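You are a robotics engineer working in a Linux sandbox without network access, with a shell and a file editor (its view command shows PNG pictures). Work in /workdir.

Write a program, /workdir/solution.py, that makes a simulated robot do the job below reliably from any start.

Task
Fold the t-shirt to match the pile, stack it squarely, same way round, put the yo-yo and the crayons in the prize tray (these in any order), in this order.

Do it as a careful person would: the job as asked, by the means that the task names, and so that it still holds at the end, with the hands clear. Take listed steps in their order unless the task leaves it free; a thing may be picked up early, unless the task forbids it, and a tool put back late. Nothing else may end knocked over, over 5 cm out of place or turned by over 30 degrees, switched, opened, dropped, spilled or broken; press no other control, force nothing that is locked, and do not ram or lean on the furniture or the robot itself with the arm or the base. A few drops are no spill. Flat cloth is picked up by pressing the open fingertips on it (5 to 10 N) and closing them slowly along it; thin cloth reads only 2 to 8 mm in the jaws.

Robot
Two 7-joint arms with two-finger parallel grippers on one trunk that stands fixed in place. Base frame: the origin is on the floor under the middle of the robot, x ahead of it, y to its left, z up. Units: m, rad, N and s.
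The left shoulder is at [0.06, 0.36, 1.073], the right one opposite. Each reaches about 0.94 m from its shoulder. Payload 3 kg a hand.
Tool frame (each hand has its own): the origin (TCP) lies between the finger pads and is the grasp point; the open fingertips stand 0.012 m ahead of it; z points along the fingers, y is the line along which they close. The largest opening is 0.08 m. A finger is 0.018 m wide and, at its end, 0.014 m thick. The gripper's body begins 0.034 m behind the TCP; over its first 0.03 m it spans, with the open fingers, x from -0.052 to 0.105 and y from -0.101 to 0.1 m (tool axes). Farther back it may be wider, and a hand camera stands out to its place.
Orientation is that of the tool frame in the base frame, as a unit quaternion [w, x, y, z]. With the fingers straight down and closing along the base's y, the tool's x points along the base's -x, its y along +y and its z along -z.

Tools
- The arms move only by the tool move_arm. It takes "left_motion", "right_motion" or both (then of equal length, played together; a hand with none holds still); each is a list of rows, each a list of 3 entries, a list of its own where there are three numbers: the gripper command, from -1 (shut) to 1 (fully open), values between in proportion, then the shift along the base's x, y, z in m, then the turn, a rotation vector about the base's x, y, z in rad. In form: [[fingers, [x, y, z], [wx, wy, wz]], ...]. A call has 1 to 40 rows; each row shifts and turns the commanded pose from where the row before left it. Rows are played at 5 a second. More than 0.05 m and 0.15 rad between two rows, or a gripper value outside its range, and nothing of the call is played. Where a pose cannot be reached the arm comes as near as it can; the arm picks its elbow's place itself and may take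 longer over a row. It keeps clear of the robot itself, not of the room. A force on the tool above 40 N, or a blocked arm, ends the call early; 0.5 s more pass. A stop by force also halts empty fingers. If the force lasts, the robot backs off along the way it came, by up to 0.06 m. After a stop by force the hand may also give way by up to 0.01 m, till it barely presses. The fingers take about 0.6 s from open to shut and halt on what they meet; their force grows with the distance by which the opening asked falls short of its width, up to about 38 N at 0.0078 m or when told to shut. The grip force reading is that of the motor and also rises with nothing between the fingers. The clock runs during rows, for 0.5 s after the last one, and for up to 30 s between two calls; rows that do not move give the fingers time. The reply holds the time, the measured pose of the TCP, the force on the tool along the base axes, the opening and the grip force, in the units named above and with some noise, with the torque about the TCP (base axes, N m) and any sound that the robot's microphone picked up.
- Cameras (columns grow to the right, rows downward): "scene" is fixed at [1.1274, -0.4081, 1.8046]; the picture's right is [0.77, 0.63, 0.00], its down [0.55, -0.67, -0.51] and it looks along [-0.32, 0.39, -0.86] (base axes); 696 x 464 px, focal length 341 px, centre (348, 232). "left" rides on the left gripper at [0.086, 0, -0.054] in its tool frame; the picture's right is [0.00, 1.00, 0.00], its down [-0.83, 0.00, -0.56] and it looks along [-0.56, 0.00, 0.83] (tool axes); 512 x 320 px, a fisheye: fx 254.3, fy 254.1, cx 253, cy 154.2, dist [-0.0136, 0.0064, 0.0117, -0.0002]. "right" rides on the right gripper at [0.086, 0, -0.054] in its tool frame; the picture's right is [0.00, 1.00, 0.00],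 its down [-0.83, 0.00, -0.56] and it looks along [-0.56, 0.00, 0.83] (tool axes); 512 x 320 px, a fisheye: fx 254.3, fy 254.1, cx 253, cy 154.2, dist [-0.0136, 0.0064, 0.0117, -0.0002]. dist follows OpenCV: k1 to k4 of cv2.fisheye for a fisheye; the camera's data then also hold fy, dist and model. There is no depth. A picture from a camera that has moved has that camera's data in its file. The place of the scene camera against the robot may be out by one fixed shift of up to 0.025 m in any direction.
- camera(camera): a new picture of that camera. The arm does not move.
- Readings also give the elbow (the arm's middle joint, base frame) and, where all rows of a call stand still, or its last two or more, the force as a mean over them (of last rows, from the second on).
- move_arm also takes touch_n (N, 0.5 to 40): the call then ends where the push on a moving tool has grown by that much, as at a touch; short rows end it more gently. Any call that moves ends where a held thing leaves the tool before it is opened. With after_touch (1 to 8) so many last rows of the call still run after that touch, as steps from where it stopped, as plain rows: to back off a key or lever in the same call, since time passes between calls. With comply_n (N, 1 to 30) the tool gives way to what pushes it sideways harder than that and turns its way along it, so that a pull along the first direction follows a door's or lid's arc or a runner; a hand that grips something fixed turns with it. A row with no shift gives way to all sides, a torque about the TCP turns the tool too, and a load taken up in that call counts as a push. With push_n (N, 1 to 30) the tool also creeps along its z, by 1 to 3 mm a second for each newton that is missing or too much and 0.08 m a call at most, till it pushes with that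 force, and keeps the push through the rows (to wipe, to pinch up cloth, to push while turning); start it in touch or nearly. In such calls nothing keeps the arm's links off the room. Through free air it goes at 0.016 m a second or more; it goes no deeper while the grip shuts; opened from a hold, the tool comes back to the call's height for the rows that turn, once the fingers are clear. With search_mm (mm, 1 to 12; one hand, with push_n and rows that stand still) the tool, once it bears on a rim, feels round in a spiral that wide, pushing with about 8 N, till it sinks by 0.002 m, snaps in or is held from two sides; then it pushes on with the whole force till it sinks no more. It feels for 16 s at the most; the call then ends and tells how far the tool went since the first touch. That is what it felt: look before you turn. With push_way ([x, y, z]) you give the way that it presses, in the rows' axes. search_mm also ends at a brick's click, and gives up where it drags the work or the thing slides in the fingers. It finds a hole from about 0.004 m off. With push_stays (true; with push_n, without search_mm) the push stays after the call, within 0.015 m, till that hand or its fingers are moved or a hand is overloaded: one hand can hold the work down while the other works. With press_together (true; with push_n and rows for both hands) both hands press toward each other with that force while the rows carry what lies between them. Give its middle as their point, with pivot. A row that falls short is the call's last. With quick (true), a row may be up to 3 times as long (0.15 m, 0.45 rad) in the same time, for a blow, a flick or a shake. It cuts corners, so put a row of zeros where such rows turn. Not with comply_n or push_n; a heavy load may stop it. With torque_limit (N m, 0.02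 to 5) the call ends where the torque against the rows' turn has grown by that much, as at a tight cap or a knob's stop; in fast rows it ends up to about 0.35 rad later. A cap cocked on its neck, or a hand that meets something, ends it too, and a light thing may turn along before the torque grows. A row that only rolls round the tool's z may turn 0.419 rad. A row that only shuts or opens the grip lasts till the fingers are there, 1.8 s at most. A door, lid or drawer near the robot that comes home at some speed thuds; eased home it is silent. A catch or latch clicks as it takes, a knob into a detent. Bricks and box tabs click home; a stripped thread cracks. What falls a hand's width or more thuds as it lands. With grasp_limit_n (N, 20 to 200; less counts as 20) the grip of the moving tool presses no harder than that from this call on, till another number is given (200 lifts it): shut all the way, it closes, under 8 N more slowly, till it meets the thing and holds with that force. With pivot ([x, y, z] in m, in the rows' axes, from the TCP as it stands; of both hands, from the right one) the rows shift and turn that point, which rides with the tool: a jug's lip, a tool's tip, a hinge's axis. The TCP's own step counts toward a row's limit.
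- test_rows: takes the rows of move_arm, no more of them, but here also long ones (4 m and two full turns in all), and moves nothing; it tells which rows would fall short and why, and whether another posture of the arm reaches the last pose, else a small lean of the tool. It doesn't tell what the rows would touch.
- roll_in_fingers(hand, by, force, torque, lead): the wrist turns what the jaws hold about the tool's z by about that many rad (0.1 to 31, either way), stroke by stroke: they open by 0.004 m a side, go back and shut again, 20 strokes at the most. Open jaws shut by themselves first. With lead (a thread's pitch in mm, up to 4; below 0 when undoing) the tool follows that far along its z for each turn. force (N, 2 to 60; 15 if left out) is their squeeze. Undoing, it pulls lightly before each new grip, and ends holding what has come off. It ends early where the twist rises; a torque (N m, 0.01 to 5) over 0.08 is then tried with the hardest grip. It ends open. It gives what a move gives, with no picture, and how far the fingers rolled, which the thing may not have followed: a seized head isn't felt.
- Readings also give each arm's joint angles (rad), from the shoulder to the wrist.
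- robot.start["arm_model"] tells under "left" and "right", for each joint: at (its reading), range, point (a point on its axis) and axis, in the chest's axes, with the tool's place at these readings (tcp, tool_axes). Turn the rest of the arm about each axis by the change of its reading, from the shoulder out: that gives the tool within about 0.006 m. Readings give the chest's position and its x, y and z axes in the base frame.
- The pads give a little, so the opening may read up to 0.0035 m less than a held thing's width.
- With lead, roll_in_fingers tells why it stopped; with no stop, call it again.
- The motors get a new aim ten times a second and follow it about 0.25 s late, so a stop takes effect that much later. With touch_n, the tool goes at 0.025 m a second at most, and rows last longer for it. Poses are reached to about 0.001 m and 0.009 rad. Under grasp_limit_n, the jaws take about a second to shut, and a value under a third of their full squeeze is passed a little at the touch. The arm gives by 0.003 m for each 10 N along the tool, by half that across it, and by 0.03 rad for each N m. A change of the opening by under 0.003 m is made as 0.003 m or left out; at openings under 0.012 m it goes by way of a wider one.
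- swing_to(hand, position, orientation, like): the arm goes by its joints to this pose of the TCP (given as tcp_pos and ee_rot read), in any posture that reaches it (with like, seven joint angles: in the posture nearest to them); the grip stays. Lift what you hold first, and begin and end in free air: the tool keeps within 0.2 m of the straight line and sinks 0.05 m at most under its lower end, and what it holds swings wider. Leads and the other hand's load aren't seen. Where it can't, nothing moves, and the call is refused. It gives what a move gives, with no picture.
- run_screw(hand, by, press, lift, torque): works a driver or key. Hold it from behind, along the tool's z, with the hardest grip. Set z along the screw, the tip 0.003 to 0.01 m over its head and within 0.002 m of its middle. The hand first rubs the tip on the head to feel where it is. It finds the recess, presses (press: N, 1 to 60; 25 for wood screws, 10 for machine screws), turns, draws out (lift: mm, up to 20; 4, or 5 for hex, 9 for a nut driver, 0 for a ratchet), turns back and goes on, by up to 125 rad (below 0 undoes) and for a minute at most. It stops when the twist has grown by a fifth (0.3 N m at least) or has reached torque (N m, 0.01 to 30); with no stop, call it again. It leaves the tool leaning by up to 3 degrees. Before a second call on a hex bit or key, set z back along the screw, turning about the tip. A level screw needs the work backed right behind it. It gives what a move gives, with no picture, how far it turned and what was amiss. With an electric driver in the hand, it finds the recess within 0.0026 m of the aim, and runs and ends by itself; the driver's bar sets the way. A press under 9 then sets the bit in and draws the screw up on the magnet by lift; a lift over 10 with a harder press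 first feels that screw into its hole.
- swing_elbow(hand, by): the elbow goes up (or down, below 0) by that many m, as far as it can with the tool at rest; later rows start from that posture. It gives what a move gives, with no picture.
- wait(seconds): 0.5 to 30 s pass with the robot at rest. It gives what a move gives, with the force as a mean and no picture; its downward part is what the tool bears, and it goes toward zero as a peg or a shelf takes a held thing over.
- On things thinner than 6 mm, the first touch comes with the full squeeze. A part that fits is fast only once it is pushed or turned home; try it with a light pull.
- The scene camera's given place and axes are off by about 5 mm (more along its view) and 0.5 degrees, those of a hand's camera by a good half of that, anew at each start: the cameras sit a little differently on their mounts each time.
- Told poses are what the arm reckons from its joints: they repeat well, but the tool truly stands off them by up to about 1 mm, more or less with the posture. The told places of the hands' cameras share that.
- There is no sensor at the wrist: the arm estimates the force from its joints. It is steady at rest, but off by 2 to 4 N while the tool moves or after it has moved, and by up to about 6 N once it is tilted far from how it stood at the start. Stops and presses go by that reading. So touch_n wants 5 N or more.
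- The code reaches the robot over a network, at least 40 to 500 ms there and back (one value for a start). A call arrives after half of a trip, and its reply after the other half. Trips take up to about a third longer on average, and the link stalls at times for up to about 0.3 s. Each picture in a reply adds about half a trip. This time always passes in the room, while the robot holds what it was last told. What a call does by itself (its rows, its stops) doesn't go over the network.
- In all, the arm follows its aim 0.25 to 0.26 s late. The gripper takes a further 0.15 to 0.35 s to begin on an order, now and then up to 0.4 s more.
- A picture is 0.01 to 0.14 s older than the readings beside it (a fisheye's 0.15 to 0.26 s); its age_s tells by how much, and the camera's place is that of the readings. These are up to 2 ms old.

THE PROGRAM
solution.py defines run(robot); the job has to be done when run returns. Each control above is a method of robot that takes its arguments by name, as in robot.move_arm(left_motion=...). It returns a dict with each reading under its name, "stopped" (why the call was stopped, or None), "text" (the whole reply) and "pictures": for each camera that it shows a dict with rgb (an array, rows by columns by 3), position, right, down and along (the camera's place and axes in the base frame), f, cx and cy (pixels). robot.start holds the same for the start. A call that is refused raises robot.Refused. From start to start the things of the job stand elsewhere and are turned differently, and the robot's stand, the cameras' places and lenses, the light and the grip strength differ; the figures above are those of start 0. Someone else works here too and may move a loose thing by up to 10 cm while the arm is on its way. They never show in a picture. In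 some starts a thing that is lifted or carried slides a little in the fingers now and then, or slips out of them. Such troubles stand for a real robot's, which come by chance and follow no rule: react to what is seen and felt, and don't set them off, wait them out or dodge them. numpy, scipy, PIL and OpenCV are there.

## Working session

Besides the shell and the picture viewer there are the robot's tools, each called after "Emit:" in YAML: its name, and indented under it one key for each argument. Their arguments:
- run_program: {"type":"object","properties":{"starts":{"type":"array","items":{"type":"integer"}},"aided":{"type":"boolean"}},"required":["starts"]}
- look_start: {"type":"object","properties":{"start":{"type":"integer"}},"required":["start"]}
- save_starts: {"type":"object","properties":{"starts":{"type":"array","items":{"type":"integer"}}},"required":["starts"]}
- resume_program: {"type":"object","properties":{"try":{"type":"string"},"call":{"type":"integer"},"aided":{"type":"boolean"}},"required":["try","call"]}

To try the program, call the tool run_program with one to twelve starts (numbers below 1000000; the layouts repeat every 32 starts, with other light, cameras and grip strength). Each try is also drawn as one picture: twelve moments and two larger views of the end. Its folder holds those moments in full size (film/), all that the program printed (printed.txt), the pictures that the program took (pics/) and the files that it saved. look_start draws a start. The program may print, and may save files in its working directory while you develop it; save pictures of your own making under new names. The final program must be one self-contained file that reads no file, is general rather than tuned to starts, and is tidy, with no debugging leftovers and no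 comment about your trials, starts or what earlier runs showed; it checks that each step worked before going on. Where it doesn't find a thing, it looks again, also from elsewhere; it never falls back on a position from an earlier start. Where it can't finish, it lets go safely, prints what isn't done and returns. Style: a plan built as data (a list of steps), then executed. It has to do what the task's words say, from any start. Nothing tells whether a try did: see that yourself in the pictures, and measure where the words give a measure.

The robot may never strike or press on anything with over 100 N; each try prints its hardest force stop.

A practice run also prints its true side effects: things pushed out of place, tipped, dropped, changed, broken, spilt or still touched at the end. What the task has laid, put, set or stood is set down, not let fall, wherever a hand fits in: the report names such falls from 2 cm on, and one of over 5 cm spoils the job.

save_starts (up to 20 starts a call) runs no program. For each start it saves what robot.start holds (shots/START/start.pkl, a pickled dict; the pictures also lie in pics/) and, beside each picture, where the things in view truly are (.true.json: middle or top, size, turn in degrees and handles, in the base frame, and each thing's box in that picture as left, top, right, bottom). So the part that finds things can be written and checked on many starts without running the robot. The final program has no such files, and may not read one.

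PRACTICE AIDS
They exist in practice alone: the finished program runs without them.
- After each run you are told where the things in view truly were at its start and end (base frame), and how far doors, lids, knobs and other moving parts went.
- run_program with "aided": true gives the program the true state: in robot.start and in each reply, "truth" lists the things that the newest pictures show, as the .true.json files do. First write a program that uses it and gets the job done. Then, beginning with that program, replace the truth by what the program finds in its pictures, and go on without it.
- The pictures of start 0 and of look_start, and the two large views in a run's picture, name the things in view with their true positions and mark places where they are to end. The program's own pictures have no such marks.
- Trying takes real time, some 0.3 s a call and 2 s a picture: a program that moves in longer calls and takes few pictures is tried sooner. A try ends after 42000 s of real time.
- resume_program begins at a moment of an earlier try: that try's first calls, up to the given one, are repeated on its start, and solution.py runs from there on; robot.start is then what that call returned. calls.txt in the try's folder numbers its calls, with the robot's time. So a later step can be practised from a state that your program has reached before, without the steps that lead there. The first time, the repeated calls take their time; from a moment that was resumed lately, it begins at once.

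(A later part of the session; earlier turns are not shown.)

```bash
cd /workdir; wc -l src/*.py dev/*.py
```

```text
   107 src/a_head.py
   206 src/b_vision.py
   196 src/c_arms.py
   106 src/d_table.py
   221 src/e_work.py
   210 src/f_fold.py
   198 src/g_stack.py
   163 src/h_toys.py
    65 src/i_plan.py
    52 dev/base0.py
     7 dev/build.py
   113 dev/core.py
    14 dev/corners.py
    24 dev/e1.py
    41 dev/e10.py
     9 dev/e11.py
    37 dev/e2.py
    44 dev/e3.py
    31 dev/e4.py
    70 dev/e5.py
    18 dev/e6.py
    82 dev/e7.py
     9 dev/e8.py
    41 dev/e9.py
     4 dev/ed.py
   102 dev/fake.py
    34 dev/flat_aided.py
  1481 dev/lib.py
    18 dev/mont.py
    15 dev/res.py
     5 dev/speed.py
    11 dev/stages.py
    22 dev/t_fake.py
    28 dev/t_fit.py
    15 dev/t_geo.py
    16 dev/t_heap.py
    19 dev/t_state.py
    17 dev/tablefit.py
    29 dev/top.py
    20 dev/truths.py
  3900 total
```

```bash
cd /workdir; cat src/a_head.py src/b_vision.py
```

```text
"""Fold a t-shirt like those on its pile, stack it there, then put the two toys in the prize tray."""
from collections import Counter
from contextlib import suppress
from dataclasses import dataclass
from functools import partial
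from itertools import islice, product
import re
from typing import Callable
import os, pickle, sys, time  #dbg

import cv2
import numpy as np
from scipy import ndimage
from scipy.spatial import cKDTree
from scipy.spatial.transform import Rotation
LOG = open('log.txt', 'w') if os.path.basename(os.path.dirname(os.getcwd())) == 'runs' else None  #dbg
DBG = os.environ.get('DBG')  #dbg
def log(*a): print(*a, file=LOG or sys.stdout, flush=True)  #dbg
np.set_printoptions(precision=3, suppress=True, linewidth=200)  #dbg


class Trouble(Exception):
    """A step did not go as it should."""


# ---------------------------------------------------------------- plane geometry

def unit(v):
    return np.asarray(v, float) / (np.linalg.norm(v, axis=-1, keepdims=True) + 1e-12)


def length(v):
    return np.linalg.norm(v, axis=-1)


def bearing(v):
    return np.arctan2(v[..., 1], v[..., 0])


def way(angle):
    return np.stack([np.cos(angle), np.sin(angle)], -1)


def wrap(angle, period=2 * np.pi):
    return (angle + period / 2) % period - period / 2


def turned(points, angle):
    return np.asarray(points) @ way(np.array([angle, angle + np.pi / 2]))


def at_height(xy, z):
    xy = np.asarray(xy, float)[..., :2]
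    return np.concatenate([xy, np.full_like(xy[..., :1], z)], -1)


def along_edges(corners, step):
    """Evenly spaced points round a polygon."""
    pairs = zip(corners, np.roll(corners, -1, 0))
    return np.vstack([np.linspace(p, q, max(1, round(length(q - p) / step)), endpoint=False) for p, q in pairs])


def covering(corners, step=0.05):
    """Points round a polygon and across its inside."""
    rim = along_edges(corners, step)
    return np.vstack([rim, (rim[::2] + rim.mean(0)) / 2, rim.mean(0)])


def edge_directions(outline, reach=2):
    return unit(np.roll(outline, -reach, 0) - np.roll(outline, reach, 0))


@dataclass
class Box:
    """A rectangle on the table; size[0] is measured along its angle."""
    centre: np.ndarray
    size: np.ndarray
    angle: float

    @classmethod
    def around(cls, points, angle=None):
        """The tightest box round the points: at the given angle, else with its long side first."""
        if angle is None:
            _, size, degrees = cv2.minAreaRect(np.float32(points * 1000))
            angle = np.radians(degrees + 90 * (size[1] > size[0]))
        local = turned(points, -angle)
        return cls(turned((local.min(0) + local.max(0)) / 2, angle), np.ptp(local, axis=0), angle)

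    def facing(self, direction):
        """The same box, with its angle that of the side nearest to the direction."""
        quarters = round(float(wrap(direction - self.angle)) / (np.pi / 2))
        return Box(self.centre, np.roll(self.size, quarters), wrap(self.angle + quarters * np.pi / 2))

    def local(self, points):
        return turned(points - self.centre, -self.angle)

    def place(self, points):
        return self.centre + turned(points, self.angle)

    def corners(self, inset=0.0):
        return self.place(np.array([[1, 1], [-1, 1], [-1, -1], [1, -1]]) * (self.size / 2 - inset))

    def outside(self, points):
        """How far each point lies beyond the box's edges (below 0 inside)."""
        return (np.abs(self.local(points)) - self.size / 2).max(-1)


# ---------------------------------------------------------------- maps of the table, seen from above

CELL = 0.0025
ORIGIN = np.array([-0.2, -1.2])
GRID = ORIGIN + CELL * np.stack(np.meshgrid(np.arange(600), np.arange(960), indexing='ij'), -1)


def sample(field, points):
    cells = np.clip(np.rint((np.asarray(points)[..., :2] - ORIGIN) / CELL), 0, np.array(field.shape) - 1).astype(int)
    return field[cells[..., 0], cells[..., 1]]


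def depth(mask):
    """The distance to the mask's edge: above 0 inside, below 0 outside."""
    inner, outer = (cv2.distanceTransform(np.uint8(m), cv2.DIST_L2, 5) for m in (mask, ~mask))
    return CELL * np.clip(inner - outer, -1000, 1000)


def opened(mask, radius):
    return depth(depth(mask) > radius) >= -radius


def blobs(mask, least_area):
    """The mask's connected parts, largest first."""
    labels, _ = ndimage.label(mask)
    areas = np.bincount(labels.ravel())[1:] * CELL ** 2
    return [labels == i + 1 for i in np.argsort(-areas) if areas[i] >= least_area]


def hull(mask):
    corners = cv2.convexHull(cv2.findNonZero(np.uint8(mask)))
    return cv2.fillConvexPoly(np.zeros(mask.shape, np.uint8), corners, 1) > 0


def outline_of(mask):
    """Points 5 mm apart round a blob, counter-clockwise."""
    contours, _ = cv2.findContours(np.uint8(mask), cv2.RETR_EXTERNAL, cv2.CHAIN_APPROX_NONE)
    points = ORIGIN + CELL * max(contours, key=len)[:, 0, ::-1]
    points = ndimage.gaussian_filter1d(points, 1.0, axis=0, mode='wrap')
    run = np.r_[0, np.cumsum(length(np.diff(points, axis=0)))]
    return np.stack([np.interp(np.arange(0, run[-1], 0.005), run, column) for column in points.T], -1)


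class Picture:
    """A hand camera's picture, taken with open jaws, as two tints: how green and how warm each pixel is."""

    def __init__(self, shot):
        self.rgb = shot['rgb']  #dbg
        self.camera = {key: np.asarray(value, float) for key, value in shot.items()
                       if key in ('position', 'right', 'down', 'along', 'f', 'fy', 'cx', 'cy', 'dist')}
        self.position = self.camera['position']
        red, green, blue = cv2.split(np.log(cv2.GaussianBlur(np.float32(shot['rgb']), (0, 0), 0.8) + 4))
        tints = np.dstack([green - (red + blue) / 2, red - blue])
        rows, columns = np.indices(red.shape)
        across, down = np.abs(columns - shot['cx']) / shot['f'], (rows - shot['cy']) / shot['f']
        white_of_fingers = np.median(tints[(np.abs(across - 0.49) < 0.04) & (np.abs(down - 0.45) < 0.03)], 0)
        gripper = (down > 0.48) | ((down > 0.15) & (across > 0.28) & (across < 0.45 + down))
        vignette = np.hypot(across, down) > 1.0
        balanced = tints - np.clip(white_of_fingers, [-0.02, -0.15], [0.03, 0.15])
        self.tints = np.float32(np.dstack([balanced, ~gripper & ~vignette]))

    def pixels(self, points):
        c = self.camera
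        x, y, z = ((points - self.position) @ c[axis] for axis in ('right', 'down', 'along'))
        off_axis = np.hypot(x, y) + 1e-9
        angle = np.minimum(np.arctan2(off_axis, z), 1.5)
        scale = angle * np.polyval(np.r_[c['dist'][::-1], 1], angle ** 2) / off_axis
        return np.float32(c['cx'] + c['f'] * scale * x), np.float32(c['cy'] + c['fy'] * scale * y)

    def from_above(self, z, grid=GRID):
        """What the picture shows at each place of the grid, taking all of it to lie at height z."""
        green, warm, clear = cv2.split(cv2.remap(self.tints, *self.pixels(at_height(grid, z)), cv2.INTER_LINEAR))
        kinds = {'table': (green > 0.06) & (np.abs(warm) < 0.35),
                 'cloth': (warm > 0.65) & (green > -0.17),
                 'yo-yo': (warm > 0.6) & (green < -0.28),
                 'crayons': (warm < -0.4) & (green > -0.17),
                 'tray': (warm < 0.1) & (green < -0.17),
                 'seen': True}
        return {kind: mask & (clear > 0.99) for kind, mask in kinds.items()}


def height_where_views_agree(pictures, kind, heights, grid):
    """The height of a flat thing: that at which two pictures put it in the same place."""
    def mismatch(z):
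        a, b = (picture.from_above(z, grid) for picture in pictures)
        both = a['seen'] & b['seen']
        return (((a[kind] ^ b[kind]) & both).sum() + 1) / (((a[kind] | b[kind]) & both).sum() + 1)
    return min(heights, key=mismatch)


def lettering(blob, view):
    """The places of the white print inside a blob of cloth."""
    return GRID[(depth(blob) > 0.008) & view['seen'] & ~view['cloth'] & ~view['table'] & ~view['yo-yo']]


# ---------------------------------------------------------------- the shirt's pattern
# Its axes: x runs from the hem toward the collar, with the neck at 0; y is the distance from the middle line.

HALF_PATTERN = np.array([[-0.468, 0.170], [-0.193, 0.172], [-0.202, 0.212], [-0.118, 0.264],
                         [-0.044, 0.148], [-0.009, 0.066], [0.005, 0.058], [-0.008, 0.015]])
HEM, ARMPIT, CUFF, SLEEVE, SHOULDER_END, NECK_SIDE = HALF_PATTERN[:6]
PRINT_MIDDLE, WAIST = np.array([-0.16, 0.0]), (HEM[0] + NECK_SIDE[0]) / 2
PATTERN = along_edges(np.vstack([HALF_PATTERN * [1, -1], HALF_PATTERN[::-1]]), 0.005)
PATTERN_EDGES = edge_directions(PATTERN)
EDGE_WEIGHT = 0.015


@dataclass
class Corner:
    """A corner of an outline. Its sharpness runs from 0 (none) over 0.7 (square) to 1."""
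    index: int
    place: np.ndarray
    pointing: np.ndarray
    sharpness: float

    @property
    def grip(self):
        return self.place - self.pointing * np.interp(self.sharpness, (0.75, 0.95), (0.02, 0.035))


def corners_of(outline, trusted):
    pointing = (unit(outline - np.roll(outline, 7, 0)) + unit(outline - np.roll(outline, -7, 0))) / 2
    sharpness = (pointing * turned(edge_directions(outline, 7), -np.pi / 2)).sum(1)
    peaks = (sharpness == ndimage.maximum_filter1d(sharpness, 9, mode='wrap')) & (sharpness > 0.1) & trusted
    return [Corner(i, outline[i], unit(pointing[i]), sharpness[i]) for i in np.flatnonzero(peaks)]


class Shirt:
    """The shirt as it lies: its outline, and the flat pattern laid over it where the two agree best."""

    def __init__(self, blob, view, hidden, expected=None):
        self.blob, self.middle = blob, GRID[blob].mean(0)
        self.outline = outline_of(blob)
        self.true_edge = sample(depth(hidden), self.outline) < -0.008
        self.points, self.edges = self.outline[self.true_edge], edge_directions(self.outline)[self.true_edge]
        self.tree = cKDTree(np.hstack([self.points, EDGE_WEIGHT * self.edges]))
        self.corners, self.letters = corners_of(self.outline, self.true_edge), lettering(blob, view)
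        self.face_up = len(self.letters) * CELL ** 2 > 0.0008
        fits = [self.refined(*guess) for guess in ([expected] if expected else self.guesses())]
        self.adopt(*max(fits, key=lambda fit: self.merit(*fit)))
        self.recognised = self.merit(self.neck, self.angle) > (0.3 if expected else 0.55)

    def adopt(self, neck, angle):
        self.neck, self.angle, self.gaps = neck, angle, self.matches(neck, angle)[0]

    def guesses(self):
        """Each pair of parallel bits of outline and pattern votes for a place of the neck."""
        found = []
        for angle in np.radians(np.arange(0, 360, 5)):
            seen, own = np.nonzero(self.edges @ turned(PATTERN_EDGES, angle).T > 0.98)
            necks = self.points[seen] - turned(PATTERN, angle)[own] - self.middle
            votes = ndimage.gaussian_filter(np.histogram2d(*necks.T, 100, [[-0.5, 0.5]] * 2)[0], 1.0)
            best = np.array(np.unravel_index(votes.argmax(), votes.shape))
            found.append((votes.max(), self.middle + best * 0.01 - 0.495, angle))
        return [guess[1:] for guess in sorted(found, key=lambda guess: -guess[0])[:24]]

    def matches(self, neck, angle):
        return self.tree.query(np.hstack([neck + turned(PATTERN, angle), EDGE_WEIGHT * turned(PATTERN_EDGES, angle)]))

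    def refined(self, neck, angle):
        for tolerance in (0.025, 0.02, 0.015, 0.015, 0.012, 0.012):
            gaps, nearest = self.matches(neck, angle)
            arms, normals = turned(PATTERN, angle), turned(PATTERN_EDGES, angle + np.pi / 2)
            weights = np.exp(-(gaps / tolerance) ** 2 / 2)
            errors = ((self.points[nearest] - neck - arms) * normals).sum(1)
            slopes = np.c_[normals, (turned(arms, np.pi / 2) * normals).sum(1)]
            step = np.linalg.solve(slopes.T * weights @ slopes + np.diag([1, 1, 0.05]), slopes.T @ (weights * errors))
            neck, angle = neck + step[:2], angle + step[2]
        return neck, wrap(angle)

    def merit(self, neck, angle):
        """The length of outline that agrees, less what speaks against this fit."""
        agreed = np.exp(-(self.matches(neck, angle)[0] / 0.009) ** 2 / 2).sum()
        polygon = np.float32(PATTERN[::3])
        astray = sum(cv2.pointPolygonTest(polygon, p.tolist(), True) < -0.025 for p in turned(self.points - neck, -angle))
        misprint = length(neck + turned(PRINT_MIDDLE, angle) - self.letters.mean(0)) if self.face_up else 0
        return 0.005 * (agreed - 0.5 * astray) - 3 * max(0, misprint - 0.04)

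    def place(self, points):
        return self.neck + turned(points, self.angle)

    def inside(self, place, margin=0.012):
        """The nearest place that lies at least that far within the cloth."""
        places = GRID[depth(self.blob) >= margin]
        return place if length(places - place).min() < CELL else places[length(places - place).argmin()]

    def flatness(self, point, reach=0.06):
        """The share of the pattern's edge round that point which the outline shows."""
        return np.mean(self.gaps[length(PATTERN - point) < reach] < 0.02)

    def corner_at(self, point, within):
        """The outline's corner that best stands for that corner of the pattern, if there is one."""
        near = [c for c in self.corners if c.sharpness > 0.4 and length(c.place - self.place(point)) < within]
        return min(near, key=lambda c: length(c.place - self.place(point)) - 0.05 * c.sharpness, default=None)

    def spot(self, point):
        """Where a point of the pattern lies, going by the outline next to it."""
        near, neck = length(PATTERN - point) < 0.07, self.neck
        for _ in range(4):
            gaps, nearest = self.matches(neck, self.angle)
            normals, weights = turned(PATTERN_EDGES, self.angle + np.pi / 2), near * np.exp(-(gaps / 0.025) ** 2)
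            errors = ((self.points[nearest] - neck - turned(PATTERN, self.angle)) * normals).sum(1)
            neck = neck + np.linalg.solve(normals.T * weights @ normals + 3 * np.eye(2), normals.T @ (weights * errors))
        return neck + turned(point, self.angle)
```

```bash
cd /workdir; cat src/c_arms.py
```

```text
# ---------------------------------------------------------------- the arms
# A pose is [x, y, z, yaw, lean x, lean y]. At yaw 0 the jaws close along y and the camera is on the robot's side;
# the lean is how far, and which way, the fingers point away from straight down.

SIDE = {'left': 1, 'right': -1}
OTHER = {'left': 'right', 'right': 'left'}
SHOULDER = {hand: np.array([0.06, 0.36 * side, 1.073]) for hand, side in SIDE.items()}
WRIST_BACK, WRIST_ASIDE = 0.207, 0.088
EASY_STRETCH, SAFE_STRETCH = (0.26, 0.695), (0.24, 0.715)
UPRIGHT_REACH, LEANING_REACH, RAISED_REACH = (0.31, 0.78), (0.22, 0.85), (0.2, 0.89)
NEAR_HAND_REACH, FAR_HAND_REACH, STACKING_REACH = (0.33, 0.85), (0.25, 0.77), (0.23, 0.85)
YAW_MIDDLE, YAW_PLAY = -0.785, 2.65
FINGERTIP, WIDE_OPEN = 0.012, 0.08
CAMERA_PLACE, CAMERA_SIGHT = np.array([0.086, 0, -0.054]), unit([-0.36, 0, 0.93])
HAND_BALLS = np.array([[0, 0.065, -0.065], [0, -0.065, -0.065], [0.07, 0, -0.065], [0, 0, -0.14], [0, 0, -0.25]])
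BALL_RADII = np.array([0.07, 0.07, 0.07, 0.09, 0.17])
ROW_TIME, OUT_OF_REACH = 0.2, 'out of reach'
LOOKOUT = {hand: np.array([0.52, 0.36 * side, 1.33, 0, -0.42, 0]) for hand, side in SIDE.items()}
ASIDE = {hand: np.array([0.42, 0.58 * side, 1.25, 0, -0.2, 0]) for hand, side in SIDE.items()}


def tool_axes(pose):
    turn = Rotation.from_rotvec([pose[5], -pose[4], 0]) * Rotation.from_rotvec([0, 0, pose[3]])
    return turn.as_matrix() * [-1, 1, -1]


def overstretch(hand, position, leans, limits=EASY_STRETCH):
    """How much too near to the shoulder, or too far from it, the wrist would be."""
    tilt = length(leans)[..., None]
    fingers = np.concatenate([leans * np.sinc(tilt / np.pi), -np.cos(tilt)], -1)
    arm = position - WRIST_BACK * fingers - SHOULDER[hand]
    stretch = np.hypot((arm * fingers).sum(-1), length(np.cross(arm, fingers)) - WRIST_ASIDE)
    return np.maximum(np.maximum(limits[0] - stretch, stretch - limits[1]), 0)


def pose_at(hand, position, yaw, lean=(0, 0), level=False, limits=EASY_STRETCH):
    """A pose with as little added lean as the reach asks for. A level one keeps both fingertips equally high."""
    position = np.asarray(position, float)
    direction = way(yaw) if level else unit((position - SHOULDER[hand])[:2])
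    added = np.linspace(-1.2, 1.2, 241)
    leans = lean + added[:, None] * direction
    allowed = (length(leans) <= max(0.8, length(lean))) & ((leans @ direction <= 0.43) | (not level))
    cost = overstretch(hand, position, leans, limits) + 1e-3 * np.abs(added) + ~allowed
    return np.r_[position, yaw, leans[cost.argmin()]]


def reach_to_spare(hand, points, reach=LEANING_REACH):
    radius = length(np.asarray(points)[..., :2] - SHOULDER[hand][:2])
    return np.minimum(radius - reach[0], reach[1] - radius)


def middle_yaw(hand, position):
    return bearing(position[..., :2] - SHOULDER[hand][:2]) + SIDE[hand] * YAW_MIDDLE


def yaws_for(hand, position, closing):
    """The yaws within the wrist's range at which the jaws close along the given line."""
    middle = middle_yaw(hand, position)
    offsets = wrap(bearing(closing) + np.array([np.pi, -np.pi]) / 2 - middle)
    return middle + offsets[np.abs(offsets) < YAW_PLAY]


def hand_balls(path):
    """The room that a hand and its wrist want at each pose, as the middles of some balls."""
    return np.array([pose[:3] + HAND_BALLS @ tool_axes(pose).T for pose in path])


def crowding(one, other):
    return np.max(BALL_RADII + BALL_RADII[:, None] - length(one[:, None] - other[:, :, None]), initial=0)


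def viewing_pose(hand, target, height):
    """The hand's camera looks at the target from that height: from straight above, or as nearly as the arm reaches."""
    for share in np.arange(0, 0.7, 0.02):
        eye = target + at_height(share * (SHOULDER[hand] - target), height)
        lean = np.array([np.arctan2(target[0] - eye[0], height) + np.arcsin(CAMERA_SIGHT[0]), 0])
        position = eye - tool_axes(np.r_[eye, 0, lean]) @ CAMERA_PLACE
        if not overstretch(hand, position, lean, (0, EASY_STRETCH[1])):
            break
    return pose_at(hand, position, 0, lean)


def shifted(hand, pose, by):
    return pose_at(hand, pose[:3] + by, pose[3], pose[4:])


class Arms:
    def __init__(self, robot):
        self.robot, self.reading = robot, robot.start
        self.gap = {hand: self.width(hand) for hand in SIDE}
        self.gap = {h: 0. if robot.start[h + '_grasp_force'] > 3 else self.gap[h] for h in SIDE}; self.calls = self.shots = 0; self.t0 = time.time(); self.truth = {}  #dbg

    def width(self, hand):
        return self.reading[hand + '_gripper_width']

    def pose(self, hand):
        position = np.array(self.reading[hand + '_tcp_pos'])
        axes = Rotation.from_quat(np.roll(self.reading[hand + '_ee_rot'], -1)).as_matrix()
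        lean = axes[:2, 2] / np.sinc(np.arccos(np.clip(-axes[2, 2], -1, 1)) / np.pi)
        yaw = bearing(-Rotation.from_rotvec([-lean[1], lean[0], 0]).apply(axes[:, 0]))
        middle = middle_yaw(hand, position)
        return np.r_[position, middle + wrap(yaw - middle), lean]

    def rows(self, hand, poses):
        axes = [tool_axes(pose) for pose in poses]
        fingers = float(np.clip(2 * self.gap[hand] / WIDE_OPEN - 1, -1, 1))
        return [[fingers, (poses[i + 1] - poses[i])[:3].tolist(),
                 Rotation.from_matrix(axes[i + 1] @ axes[i].T).as_rotvec().tolist()] for i in range(len(poses) - 1)]

    def play(self, rows, **options):
        """Returns why the rows were cut short, if they were."""
        for first in range(0, max(map(len, rows.values())), 40):
            motions = {hand + '_motion': own[first:first + 40] for hand, own in rows.items()}
            self.reading = self.robot.move_arm(**motions, **options)
            d = self.reading; self.calls += 1; log('%3d %-10s t=%.1f r=%.0f' % (self.calls, [n for n in (sys._getframe(k).f_code.co_name for k in range(2, 7)) if n not in ('play', 'follow', 'move', 'jaws', '<listcomp>')][0][:10], d['clock'], time.time() - self.t0), *['%s %s F%s w%.1f q%s' % (h[0], self.pose(h), d[h + '_contact_force'], d[h + '_gripper_width'] * 1e3, np.round(d[h + '_joint angles'], 1)) for h in rows], (d['stopped'] or '')[:70], [l[:260] for l in d['text'].split('\n') if 'reach' in l or 'sound' in l or 'thud' in l] or '')  #dbg
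            if self.reading['stopped'] or OUT_OF_REACH in self.reading['text']:
                return self.reading['stopped'] or OUT_OF_REACH
        return None

    def move(self, paths, speed=0.22, ease=1, **options):
        """The hands go together through their poses. Ease is the number of rows over which the speed changes."""
        paths = {hand: np.atleast_2d(path) for hand, path in paths.items()}
        count = max(map(len, paths.values()))
        stops = np.stack([np.vstack([self.pose(hand), path] + [path[-1]] * (count - len(path)))
                          for hand, path in paths.items()], 1)
        track = [stops[:1]] * ease
        for start, end in zip(stops, stops[1:]):
            step = end - start
            seconds = max(length(step[:, :3]).max() / speed, length(step[:, 3:] * [1, 1.2, 1.2]).max() / 0.65, ROW_TIME)
            track.append(np.linspace(start, end, int(np.ceil(seconds / ROW_TIME)) + 1)[1:])
        track = np.concatenate(track + [stops[-1:]] * (ease - 1))
        track = np.array([track[i:i + ease].mean(0) for i in range(len(track) - ease + 1)])
        track = np.array([[pose_at(hand, pose[:3], pose[3], pose[4:], limits=SAFE_STRETCH)
                           for hand, pose in zip(paths, poses)] for poses in track])
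        for _ in range(3):
            stopped = self.follow(list(paths), track, **options)
            now = np.array([self.pose(hand) for hand in paths])
            reached = length((track - now)[..., :3]).sum(1).argmin()
            if stopped != OUT_OF_REACH or reached > len(track) - 3:
                break
            track = np.concatenate([[now], track[reached + 2:]])
        if 'touch_n' not in options and length((track[-1] - now)[:, :3]).max() > 0.015:
            raise Trouble(f'a move ended early ({stopped})')
        return stopped

    def follow(self, hands, track, **options):
        steps = np.diff(track, axis=0)
        sizes = np.maximum(length(steps[..., :3]) / 0.049, length(steps[..., 3:] * [1, 1.2, 1.2]) / 0.135).max(1)
        track = np.concatenate([track[:1]] + [np.linspace(*ends, int(size) + 2)[1:] for *ends, size in zip(track, track[1:], sizes)])
        return self.play({hand: self.rows(hand, track[:, i]) for i, hand in enumerate(hands)}, **options)

    def shortfall(self, paths):
        """By how much the arms would miss these poses, going there from where they are. An idle one goes aside."""
        motions, count = {}, max(map(len, paths.values()))
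        for hand in SIDE:
            path = paths.get(hand, [ASIDE[hand]] * count)
            approach = np.linspace(self.pose(hand), shifted(hand, path[0], [0, 0, 0.12]), 7)
            approach[1:] = [pose_at(hand, pose[:3], pose[3], pose[4:]) for pose in approach[1:]]
            motions[hand + '_motion'] = self.rows(hand, [*approach, *path])
        misses = re.findall(r'short by (\S+) m and (\S+) rad', (text := self.robot.test_rows(**motions)['text']))
        self.calls += 1; log('%3d test' % self.calls, [p[0][3:] for p in paths.values()], text[:170].replace('\n', '|'))  #dbg
        return max((float(metres) + 0.1 * float(angle) for metres, angle in misses), default=float('short' in text))

    def jaws(self, hands, gap, **options):
        self.gap.update(dict.fromkeys(hands, gap))
        self.play({hand: self.rows(hand, [self.pose(hand)] * 2) for hand in hands}, **options)

    def touch_down(self, hand, distance, force=6):
        return self.move({hand: self.pose(hand) - [0, 0, distance, 0, 0, 0]}, speed=0.008, touch_n=force)

    def travel(self, goals, safe_z):
        """Through free air: up to the safe height, across, and down."""
        def clear(hand, pose):
            return shifted(hand, pose, [0, 0, max(0, safe_z - pose[2])])
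        self.move({hand: [clear(hand, self.pose(hand)), clear(hand, goal), goal] for hand, goal in goals.items()}, ease=2)

    def untwist(self, hand):
        """Brings the elbow back over the line from shoulder to hand if it has wandered off. The hand has to be in free air."""
        joints, pose = self.reading[hand + '_joint angles'], self.pose(hand)
        swing = -SIDE[hand] * float(bearing(pose[:3] - SHOULDER[hand]))
        if abs(joints[2]) > 0.55:
            like = [swing, 0, 0, joints[3], 0, joints[5], float(np.clip(swing + SIDE[hand] * pose[3], -2.8, 2.8))]
            with suppress(self.robot.Refused):
                self.calls += 1  #dbg
                self.reading = self.robot.swing_to(hand=hand, position=self.reading[hand + '_tcp_pos'],
                                                   orientation=self.reading[hand + '_ee_rot'], like=like)
            log('%3d untwist' % self.calls, hand, self.reading['clock'], np.round(joints, 1), np.round(self.reading[hand + '_joint angles'], 1), self.pose(hand) - pose, self.reading['stopped'])  #dbg

    def picture(self, hand):
        if self.width(hand) < WIDE_OPEN - 0.003:
            self.jaws([hand], WIDE_OPEN)
        reply = self.robot.camera(camera=hand)
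        self.calls += 1; self.shots += 1; p = reply['pictures'][hand]; name = 'p%03d_%s' % (self.shots, hand); pickle.dump(dict(p, truth=reply.get('truth')), open(name + '.pkl', 'wb')); cv2.imwrite(name + '.png', p['rgb'][..., ::-1]); log('%3d' % self.calls, name, *[{k: v for k, v in t.items() if k not in ('name', 'box', 'corners')} for t in reply.get('truth') or [] if t['name'] == 'orange t-shirt'])  #dbg
        return Picture(reply['pictures'][hand])
```

```bash
cd /workdir; cat src/d_table.py src/e_work.py
```

```text
# ---------------------------------------------------------------- what is on the table

TOYS = ('crayons', 'yo-yo')
HEIGHT = {'yo-yo': 0.032, 'crayons': 0.02, 'tray': 0.03}
LEAST_AREA = {'yo-yo': 0.0012, 'crayons': 0.0015, 'tray': 0.01, 'cloth': 0.012}


def things_in(view, kind, region):
    """The blobs of one kind within a region, with their prints and highlights filled in."""
    mask = view[kind] & region
    if kind != 'cloth':
        mask = ~opened(~mask, 0.015)
    return blobs(opened(ndimage.binary_fill_holes(mask), 1.5 * CELL), LEAST_AREA[kind])


def wholly_seen(blob, view):
    return view['seen'][depth(blob) > -0.008].all()


def gripper_skin(gap):
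    """Points on the fingers and on the gripper's body, in the tool's axes."""
    fingers = product((-0.011, 0.011), np.outer((1, -1), (gap / 2, gap / 2 + 0.016)).ravel(), (FINGERTIP,))
    body = product(np.linspace(-0.052, 0.105, 12), np.linspace(-0.1, 0.1, 11), (-0.034, -0.1))
    return np.array([*fingers, *body])


class Table:
    """The table top and the things on it, from pictures taken high above it."""

    def __init__(self, pictures, z):
        self.z = z
        views = [picture.from_above(z) for picture in pictures]
        bare = np.any([part for view in views for part in blobs(opened(view['table'], 0.01), 0.1)[:1]], 0)
        if not np.any(bare):
            raise Trouble('no table in sight')
        self.top = hull(bare)
        self.things = {}
        for picture in pictures:
            self.note(picture, picture.from_above(z + 0.02))
        known = np.any([view[kind] for view in views for kind in LEAST_AREA], 0)
        unknown = self.top & ~bare & ~known & np.any([view['seen'] for view in views], 0)
        self.fixtures = np.any([np.zeros_like(bare), *blobs(opened(unknown, 0.025), 0.015)], 0)
        self.from_edge, self.from_fixtures = depth(self.top), -depth(self.fixtures)
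        self.pile_height, self.pile_topping = 0.06, 0

    def note(self, picture, view):
        """Keeps, for each thing, the sighting from most nearly above it."""
        found = {kind: blob for kind in HEIGHT for blob in things_in(view, kind, self.top)[:1]}
        for blob in things_in(view, 'cloth', self.top)[:2]:
            square = blob.sum() * CELL ** 2 > 0.85 * Box.around(GRID[blob]).size.prod()
            found['pile' if square else 'shirt'] = blob
        for name, blob in found.items():
            box = Box.around(GRID[blob])
            box.slant = length(box.centre - picture.position[:2]) + (not wholly_seen(blob, view))
            if name not in self.things or box.slant < self.things[name].slant:
                self.things[name] = box

    def room(self, points, ignore=()):
        """How far each point is from the table's edge and from the things on it."""
        gaps = [box.outside(points) - 0.02 * (name == 'pile') for name, box in self.things.items() if name != 'shirt' and name not in ignore]
        return np.min([sample(self.from_edge, points), sample(self.from_fixtures, points), *gaps], 0)

    def relief(self, points, ignore=()):
        """How high things stand at each point."""
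        heights = [np.clip(2 * (0.01 - sample(self.from_fixtures, points)), 0, 0.35)]
        for name, height in {**HEIGHT, 'pile': self.pile_height + self.pile_topping}.items():
            if name in self.things and name not in ignore:
                beyond = self.things[name].outside(points[..., :2])
                heights.append(height * ((beyond < 0.003) & ((beyond > -0.008) | (name != 'tray'))))
        return np.max(heights, 0)

    def clash(self, pose, gap, ignore=(), shifts=np.zeros(3)):
        """How deep the gripper would stand in things, at the pose or at each shift from it."""
        skin = gripper_skin(gap) @ tool_axes(pose).T + pose[:3] + shifts[..., None, :]
        heights = self.relief(skin, ignore)
        return np.max((self.z + heights - skin[..., 2]) * (heights > 0), -1, initial=0)

    def best_site(self, cloth, holds, angles, near, ignore=(), leave=None):
        """Where a piece of work fits: the cloth's points on free table, each hold (hand, point, reach) within reach.

        The angles come in order of preference; leave is a box and the points that are to stay out of it.
        Returns the misfit, and the place and angle of the work's axes."""
        origins = GRID[::6, ::6][self.from_edge[::6, ::6] > -0.1]
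        sites = []
        for angle in angles:
            cramped = np.maximum(0.025 - self.room(origins[:, None] + turned(cloth, angle), ignore), 0)
            misfit = cramped.max(1) + 60 * cramped.max(1) ** 2 + 3 * cramped.mean(1)
            misfit += 0.02 * length(origins + turned(cloth.mean(0), angle) - near) + 0.02 * abs(angle - angles[0])
            if leave:
                overlap = np.maximum(0.04 - leave[0].outside(origins[:, None] + turned(leave[1], angle)).min(1), 0)
                misfit += 0.5 * overlap + 15 * overlap ** 2
            for hand, point, reach in holds:
                places = origins + turned(point, angle)
                spare = reach_to_spare(hand, places, reach)
                misfit += 5 * np.maximum(0.01 - spare, 0) + 0.15 * np.maximum(0.07 - spare, 0)
                if reach != RAISED_REACH:
                    misfit += 2 * np.maximum(0.08 - sample(self.from_fixtures, places), 0)
                    misfit += sum(0.3 * np.maximum(0.1 - self.things[toy].outside(places), 0) for toy in TOYS if toy not in ignore)
            sites.append((misfit.min(), origins[misfit.argmin()], angle))
        return min(sites, key=lambda site: site[0])


def angles_about(angle, play, step=0.15):
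    return angle + np.array(sorted(np.arange(-round(play / step), round(play / step) + 1) * step, key=abs))


# ---------------------------------------------------------------- looking and handling

PINCH_GAP, PINCH_HEIGHT, PINCH_FORCE = 0.035, FINGERTIP + 0.0011, 25
HELD_WIDTH = 0.0008
SWING_ROWS = 6
# A lift, per waypoint: its share of the way across and of the way up.
LIFT = np.array([[0, 0], [0.02, 0.25], [0.2, 0.65], [0.45, 0.9], [0.7, 1.0]])
STRAIGHT_LIFT = np.array([[0, 0], [0, 0.5], [0, 0.95], [0.3, 1.0], [0.65, 1.0]])
# A lay keeps the hanging cloth slanting, so that its lower edge trails. Per waypoint: the way still to go and the
# height, each as a share of the hanging length plus a distance.
LAY = np.array([[1.0, 0.035, 1.0, 0.03], [0.74, 0.012, 0.87, 0.012], [0.37, 0.012, 0.58, 0.012],
                [0.09, 0.012, 0.24, 0.014], [0.0, 0.006, 0.0, 0.045], [0.0, 0.0, 0.0, 0.022]])


@dataclass
class Grip:
    """The line along which a hand's jaws close, and its route from there as rows of [x, y, height, turn]."""
    closing: np.ndarray
    route: np.ndarray


def fingertip_drop(tilt):
    """How far the lowest edge of the fingertips is below the tool's centre."""
    return FINGERTIP * np.cos(tilt) + 0.007 * abs(np.sin(tilt))


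def descent(hanging, under_hand):
    """A lay's waypoints as (way to go, height), given the length of all that hangs and of the part under this hand."""
    heights = LAY[:, 2] * hanging + LAY[:, 3]
    to_go, marks = (LAY[:, ::2] * under_hand + LAY[:, 1::2])[::-1].T
    return np.c_[np.interp(heights, marks, to_go) + np.maximum(heights - marks[-1], 0), heights]


def lay_routes(places, goals, descents, direction, turn=None, base=0.0, lift=LIFT):
    """Routes that lift the cloth till it hangs free and lay it out in the given direction, trailing behind the hands."""
    places, goals = np.array(places), np.array(goals)
    if turn is None:
        turn = wrap(bearing(goals[0] - goals[1]) - bearing(places[0] - places[1]))
    lays = np.array([[np.r_[goal - direction * back, base + up, turn] for back, up in waypoints]
                     for goal, waypoints in zip(goals, descents)])
    before, after, low = places.mean(0), lays[:, 0, :2].mean(0), PINCH_HEIGHT

    def lifted(place, top, across, up):
        offset = (1 - across) * (place - before) + across * turned(top[:2] - after, -turn)
        return np.r_[before + across * (after - before) + turned(offset, across * turn), low + up * (top[2] - low), across * turn]
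    return [np.array([*(lifted(place, lay[0], *shares) for shares in lift), *lay]) for place, lay in zip(places, lays)]


class Worker:
    def __init__(self, robot):
        self.arms, self.table = Arms(robot), None
        self.home = self.berth = self.half_width = None
        self.shirt = self.strip = self.on_pile = None

    # ---- looking

    def look(self, target, distance, hand=None):
        """A picture from above the target. Unless a hand is named, the nearer one looks and the other makes room."""
        target = at_height(target, self.table.z)
        goals = {}
        if hand is None:
            hand = 'left' if target[1] > 0 else 'right'
            goals[OTHER[hand]] = ASIDE[OTHER[hand]]
        goals[hand] = viewing_pose(hand, target, distance)
        self.arms.gap[hand] = WIDE_OPEN
        self.arms.travel(goals, self.table.z + 0.14)
        for raised in goals:
            self.arms.untwist(raised)
        return self.arms.picture(hand)

    def survey(self):
        self.arms.travel(LOOKOUT, 1.15)
        pictures = [self.arms.picture(hand) for hand in SIDE]
        z = height_where_views_agree(pictures, 'table', np.arange(0.55, 0.95, 0.005), GRID[::4, ::4])
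        self.table = Table(pictures, z)
        extent = Box.around(GRID[self.table.top]).facing(0)
        for ahead, aside in ((0.1, 0.22), (-0.15, 0.3), (0.25, 0.1)):
            for side in SIDE.values():
                pictures.append(self.look(extent.place(extent.size * [ahead, aside * side]), 0.6))
            self.table = Table(pictures, z)
            missing = {'shirt', 'pile', *HEIGHT} - set(self.table.things)
            log('survey', z, self.table.things)  #dbg
            if not missing:
                return
        raise Trouble('not found: ' + ', '.join(sorted(missing)))

    def feel_height(self, place, guess):
        """Touches down with shut fingers and returns the height of what they met."""
        hand = max(SIDE, key=lambda h: reach_to_spare(h, place, UPRIGHT_REACH))
        above = pose_at(hand, at_height(place, guess + FINGERTIP + 0.03), bearing(place - SHOULDER[hand][:2]), level=True)
        self.arms.travel({**ASIDE, hand: above}, guess + 0.14)
        if not self.arms.touch_down(hand, 0.1):
            raise Trouble('felt nothing to touch')
        pose = self.arms.pose(hand)
        self.arms.move({hand: above})
        return pose[2] - fingertip_drop(length(pose[4:]))

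    def feel_table(self):
        places = GRID[::8, ::8].reshape(-1, 2)
        spare = np.max([reach_to_spare(hand, places, UPRIGHT_REACH) for hand in SIDE], 0)
        room = np.minimum(self.table.room(places), self.table.things['shirt'].outside(places))
        self.table.z = self.feel_height(places[np.minimum(spare, room).argmax()], self.table.z)
        log('table z', self.table.z)  #dbg

    def shirt_in(self, picture, expected=None):
        table = self.table
        view = picture.from_above(table.z + 0.004)
        eye = picture.position
        toward_eye = (eye[:2] - GRID) * table.pile_height / (eye[2] - table.z)
        pile = np.minimum(*(table.things['pile'].outside(places) for places in (GRID, GRID + toward_eye))) < 0.012
        region = (table.from_edge > -0.05) & ~pile
        found = things_in(view, 'cloth', region)
        if not found:
            return None
        shirt = Shirt(found[0], view, ~view['seen'] | ~region, expected)
        table.things['shirt'] = Box.around(shirt.outline)
        draw(self, picture, shirt)  #dbg
        return shirt

    def see_shirt(self, expected=None, height=0.6):
        target = self.table.things['shirt'].centre
        for distance in (height, 0.6, 0.6):
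            shirt = self.shirt_in(self.look(target, distance), expected)
            if shirt and length(self.table.things['shirt'].centre - target) < (0.15 if shirt.true_edge.all() else 0.03):
                break
            target = self.table.things['shirt'].centre if shirt else GRID[self.table.top].mean(0)
        if not shirt:
            raise Trouble('the shirt is not in sight')
        return shirt

    # ---- handling cloth

    def postures(self, hand, grip):
        """Each way in which a hand could follow its route, as (cost, poses, room taken)."""
        choices = [(abs(skew), yaw, tilt) for skew in angles_about(0, 1.5, 0.37) for tilt in (0, 0.4, -0.4, -0.7)
                   for yaw in yaws_for(hand, grip.route[0], turned(grip.closing, skew))]
        free = self.arms.gap[hand] > 0
        for cost, yaw, tilt in choices if free else [(0, self.arms.pose(hand)[3], 0)]:
            path = np.array([pose_at(hand, [x, y, self.table.z + z], yaw + turn, tilt * way(yaw + turn), free and i == 0)
                             for i, (x, y, z, turn) in enumerate(grip.route)])
            twist, slope = np.abs(path[:, 3] - middle_yaw(hand, path)).max(), abs(tool_axes(path[-1])[2, 1])
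            cost += 0.1 * twist + 20 * max(0, twist - YAW_PLAY) + 0.5 * length(path[0, 4:]) + 0.1 * abs(tilt) + slope
            cost += 150 * overstretch(hand, path[:, :3], path[:, 4:]).max()
            DBG and log('     ', hand, round(yaw, 2), tilt, round(twist, 2), overstretch(hand, path[:, :3], path[:, 4:]).max(), [self.table.clash(pose, PINCH_GAP) for pose in path[[0, -1]]], cost)  #dbg
            path[0, 2] += fingertip_drop(length(path[0, 4:])) - FINGERTIP
            path[-1, 2] += max(0.026 * slope, 0.1 * slope - 0.02)
            yield cost + 100 * sum(self.table.clash(pose, PINCH_GAP) for pose in path[[0, -1]]), path, hand_balls(path)

    def plan_paths(self, options, most_cost=2.5):
        """The poses for the best of the options (each a grip for one hand or both) that the arms can carry out."""
        plans = []
        for grips in options:
            for picks in product(*([p for p in self.postures(hand, grip) if p[0] < most_cost] for hand, grip in grips.items())):
                costs, paths, balls = zip(*picks)
                paths, cost = dict(zip(grips, paths)), sum(costs)
                if len(picks) == 2:
                    crossed = (paths['right'] - paths['left'])[:, 1].max()
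                    cost += 12 * crowding(*balls) + 20 * max(0, crossed - 0.07)
                plans.append((cost, paths))
                plans[-1] += (costs,)  #dbg
        plans.sort(key=lambda plan: plan[0])
        log('   path cost', [(round(p[0], 2), *np.round(p[2], 2).tolist()) for p in plans[:1]]); plans = [p[:2] for p in plans]  #dbg
        for cost, paths in plans[:30]:
            if cost < 6 and self.arms.shortfall(paths) < 0.004:
                return paths
        raise Trouble('the cloth is out of reach')

    def pinch(self, paths, gap=PINCH_GAP):
        """The free hands press their open fingertips on the cloth where their paths begin, and shut them."""
        arms = self.arms
        poses = {hand: path[0] for hand, path in paths.items() if arms.gap[hand]}
        arms.gap.update(dict.fromkeys(poses, gap))
        idle = {hand: pose for hand, pose in ASIDE.items() if hand not in paths}
        arms.travel({**idle, **{hand: shifted(hand, pose, [0, 0, 0.05]) for hand, pose in poses.items()}}, self.table.z + 0.14)
        arms.move(poses, speed=0.05, ease=2)
        arms.jaws(poses, 0, grasp_limit_n=PINCH_FORCE)
        self.check_held(poses)

    def check_held(self, hands):
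        for hand in hands:
            if self.arms.width(hand) < HELD_WIDTH:
                raise Trouble(f'the {hand} hand holds no cloth')

    def let_go(self, hands, stroke=(0, 0)):
        """Opens the jaws a little and strokes the pinched pleat over as they leave."""
        self.arms.jaws(hands, max(map(self.arms.width, hands)) + 0.02)
        poses = {hand: self.arms.pose(hand) for hand in hands}
        self.arms.move({hand: [shifted(hand, pose, at_height(stroke, up)) for up in (0.006, 0.05)]
                        for hand, pose in poses.items()}, speed=0.12)

    def lift_and_lay(self, paths, taut=False, speed=0.22):
        arms, top = self.arms, len(LIFT)
        arms.move({hand: path[1:top + 1] for hand, path in paths.items()}, speed, SWING_ROWS)
        self.check_held(paths)
        if taut:
            stretch = self.pull_taut()
            paths = {hand: [shifted(hand, pose, stretch[hand]) for pose in path] for hand, path in paths.items()}
        snap(self)  #dbg
        arms.move({hand: path[top + 1:] for hand, path in paths.items()}, speed, SWING_ROWS - 1)
        self.check_held(paths)

    def pull_taut(self):
        """The hands draw apart till they feel the cloth between them. Returns the shifts that leave it just straight."""
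        poses = {hand: self.arms.pose(hand) for hand in SIDE}
        outward = {hand: side * at_height(unit((poses['left'] - poses['right'])[:2]), 0) for hand, side in SIDE.items()}
        self.arms.move({hand: shifted(hand, poses[hand], 0.02 * outward[hand]) for hand in SIDE}, speed=0.01, touch_n=5)
        log('   taut', [round(length((self.arms.pose(h) - poses[h])[:3]), 4) for h in SIDE])  #dbg
        return {hand: (self.arms.pose(hand) - poses[hand])[:3] - 0.003 * outward[hand] for hand in SIDE}


def snap(w):  #dbg
    p = w.arms.robot.camera(camera='scene')['pictures']['scene']; w.arms.calls += 1; w.arms.shots += 1; cv2.imwrite('s%03d.png' % w.arms.shots, p['rgb'][..., ::-1])  #dbg
def draw(w, picture, shirt=None, marks=(), z=0.004, centre=None, size=(300, 240), tag=''):  #dbg
    im = cv2.remap(np.ascontiguousarray(picture.rgb[..., ::-1]), *picture.pixels(at_height(GRID, w.table.z + z)), cv2.INTER_LINEAR)  #dbg
    px = lambda p: tuple(np.rint((p - ORIGIN) / CELL).astype(int)[::-1].tolist())  #dbg
    if shirt:  #dbg
        centre = w.table.things['shirt'].centre; tag += ' %.2f' % shirt.merit(shirt.neck, shirt.angle)  #dbg
        for p, g in list(zip(shirt.place(PATTERN), shirt.gaps))[::2]: cv2.circle(im, px(p), 0, (255, 0, 0) if g < 0.018 else (0, 0, 255), -1)  #dbg
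    for p in marks: cv2.circle(im, px(p), 0, (255, 255, 255), -1)  #dbg
    im = cv2.getRectSubPix(im, size, tuple(map(float, px(centre))))[::-1, ::-1].copy()  #dbg
    cv2.putText(im, tag, (2, size[1] - 4), 0, 0.4, (0, 255, 255), 1); cv2.imwrite('o%03d.png' % w.arms.shots, im)  #dbg
```

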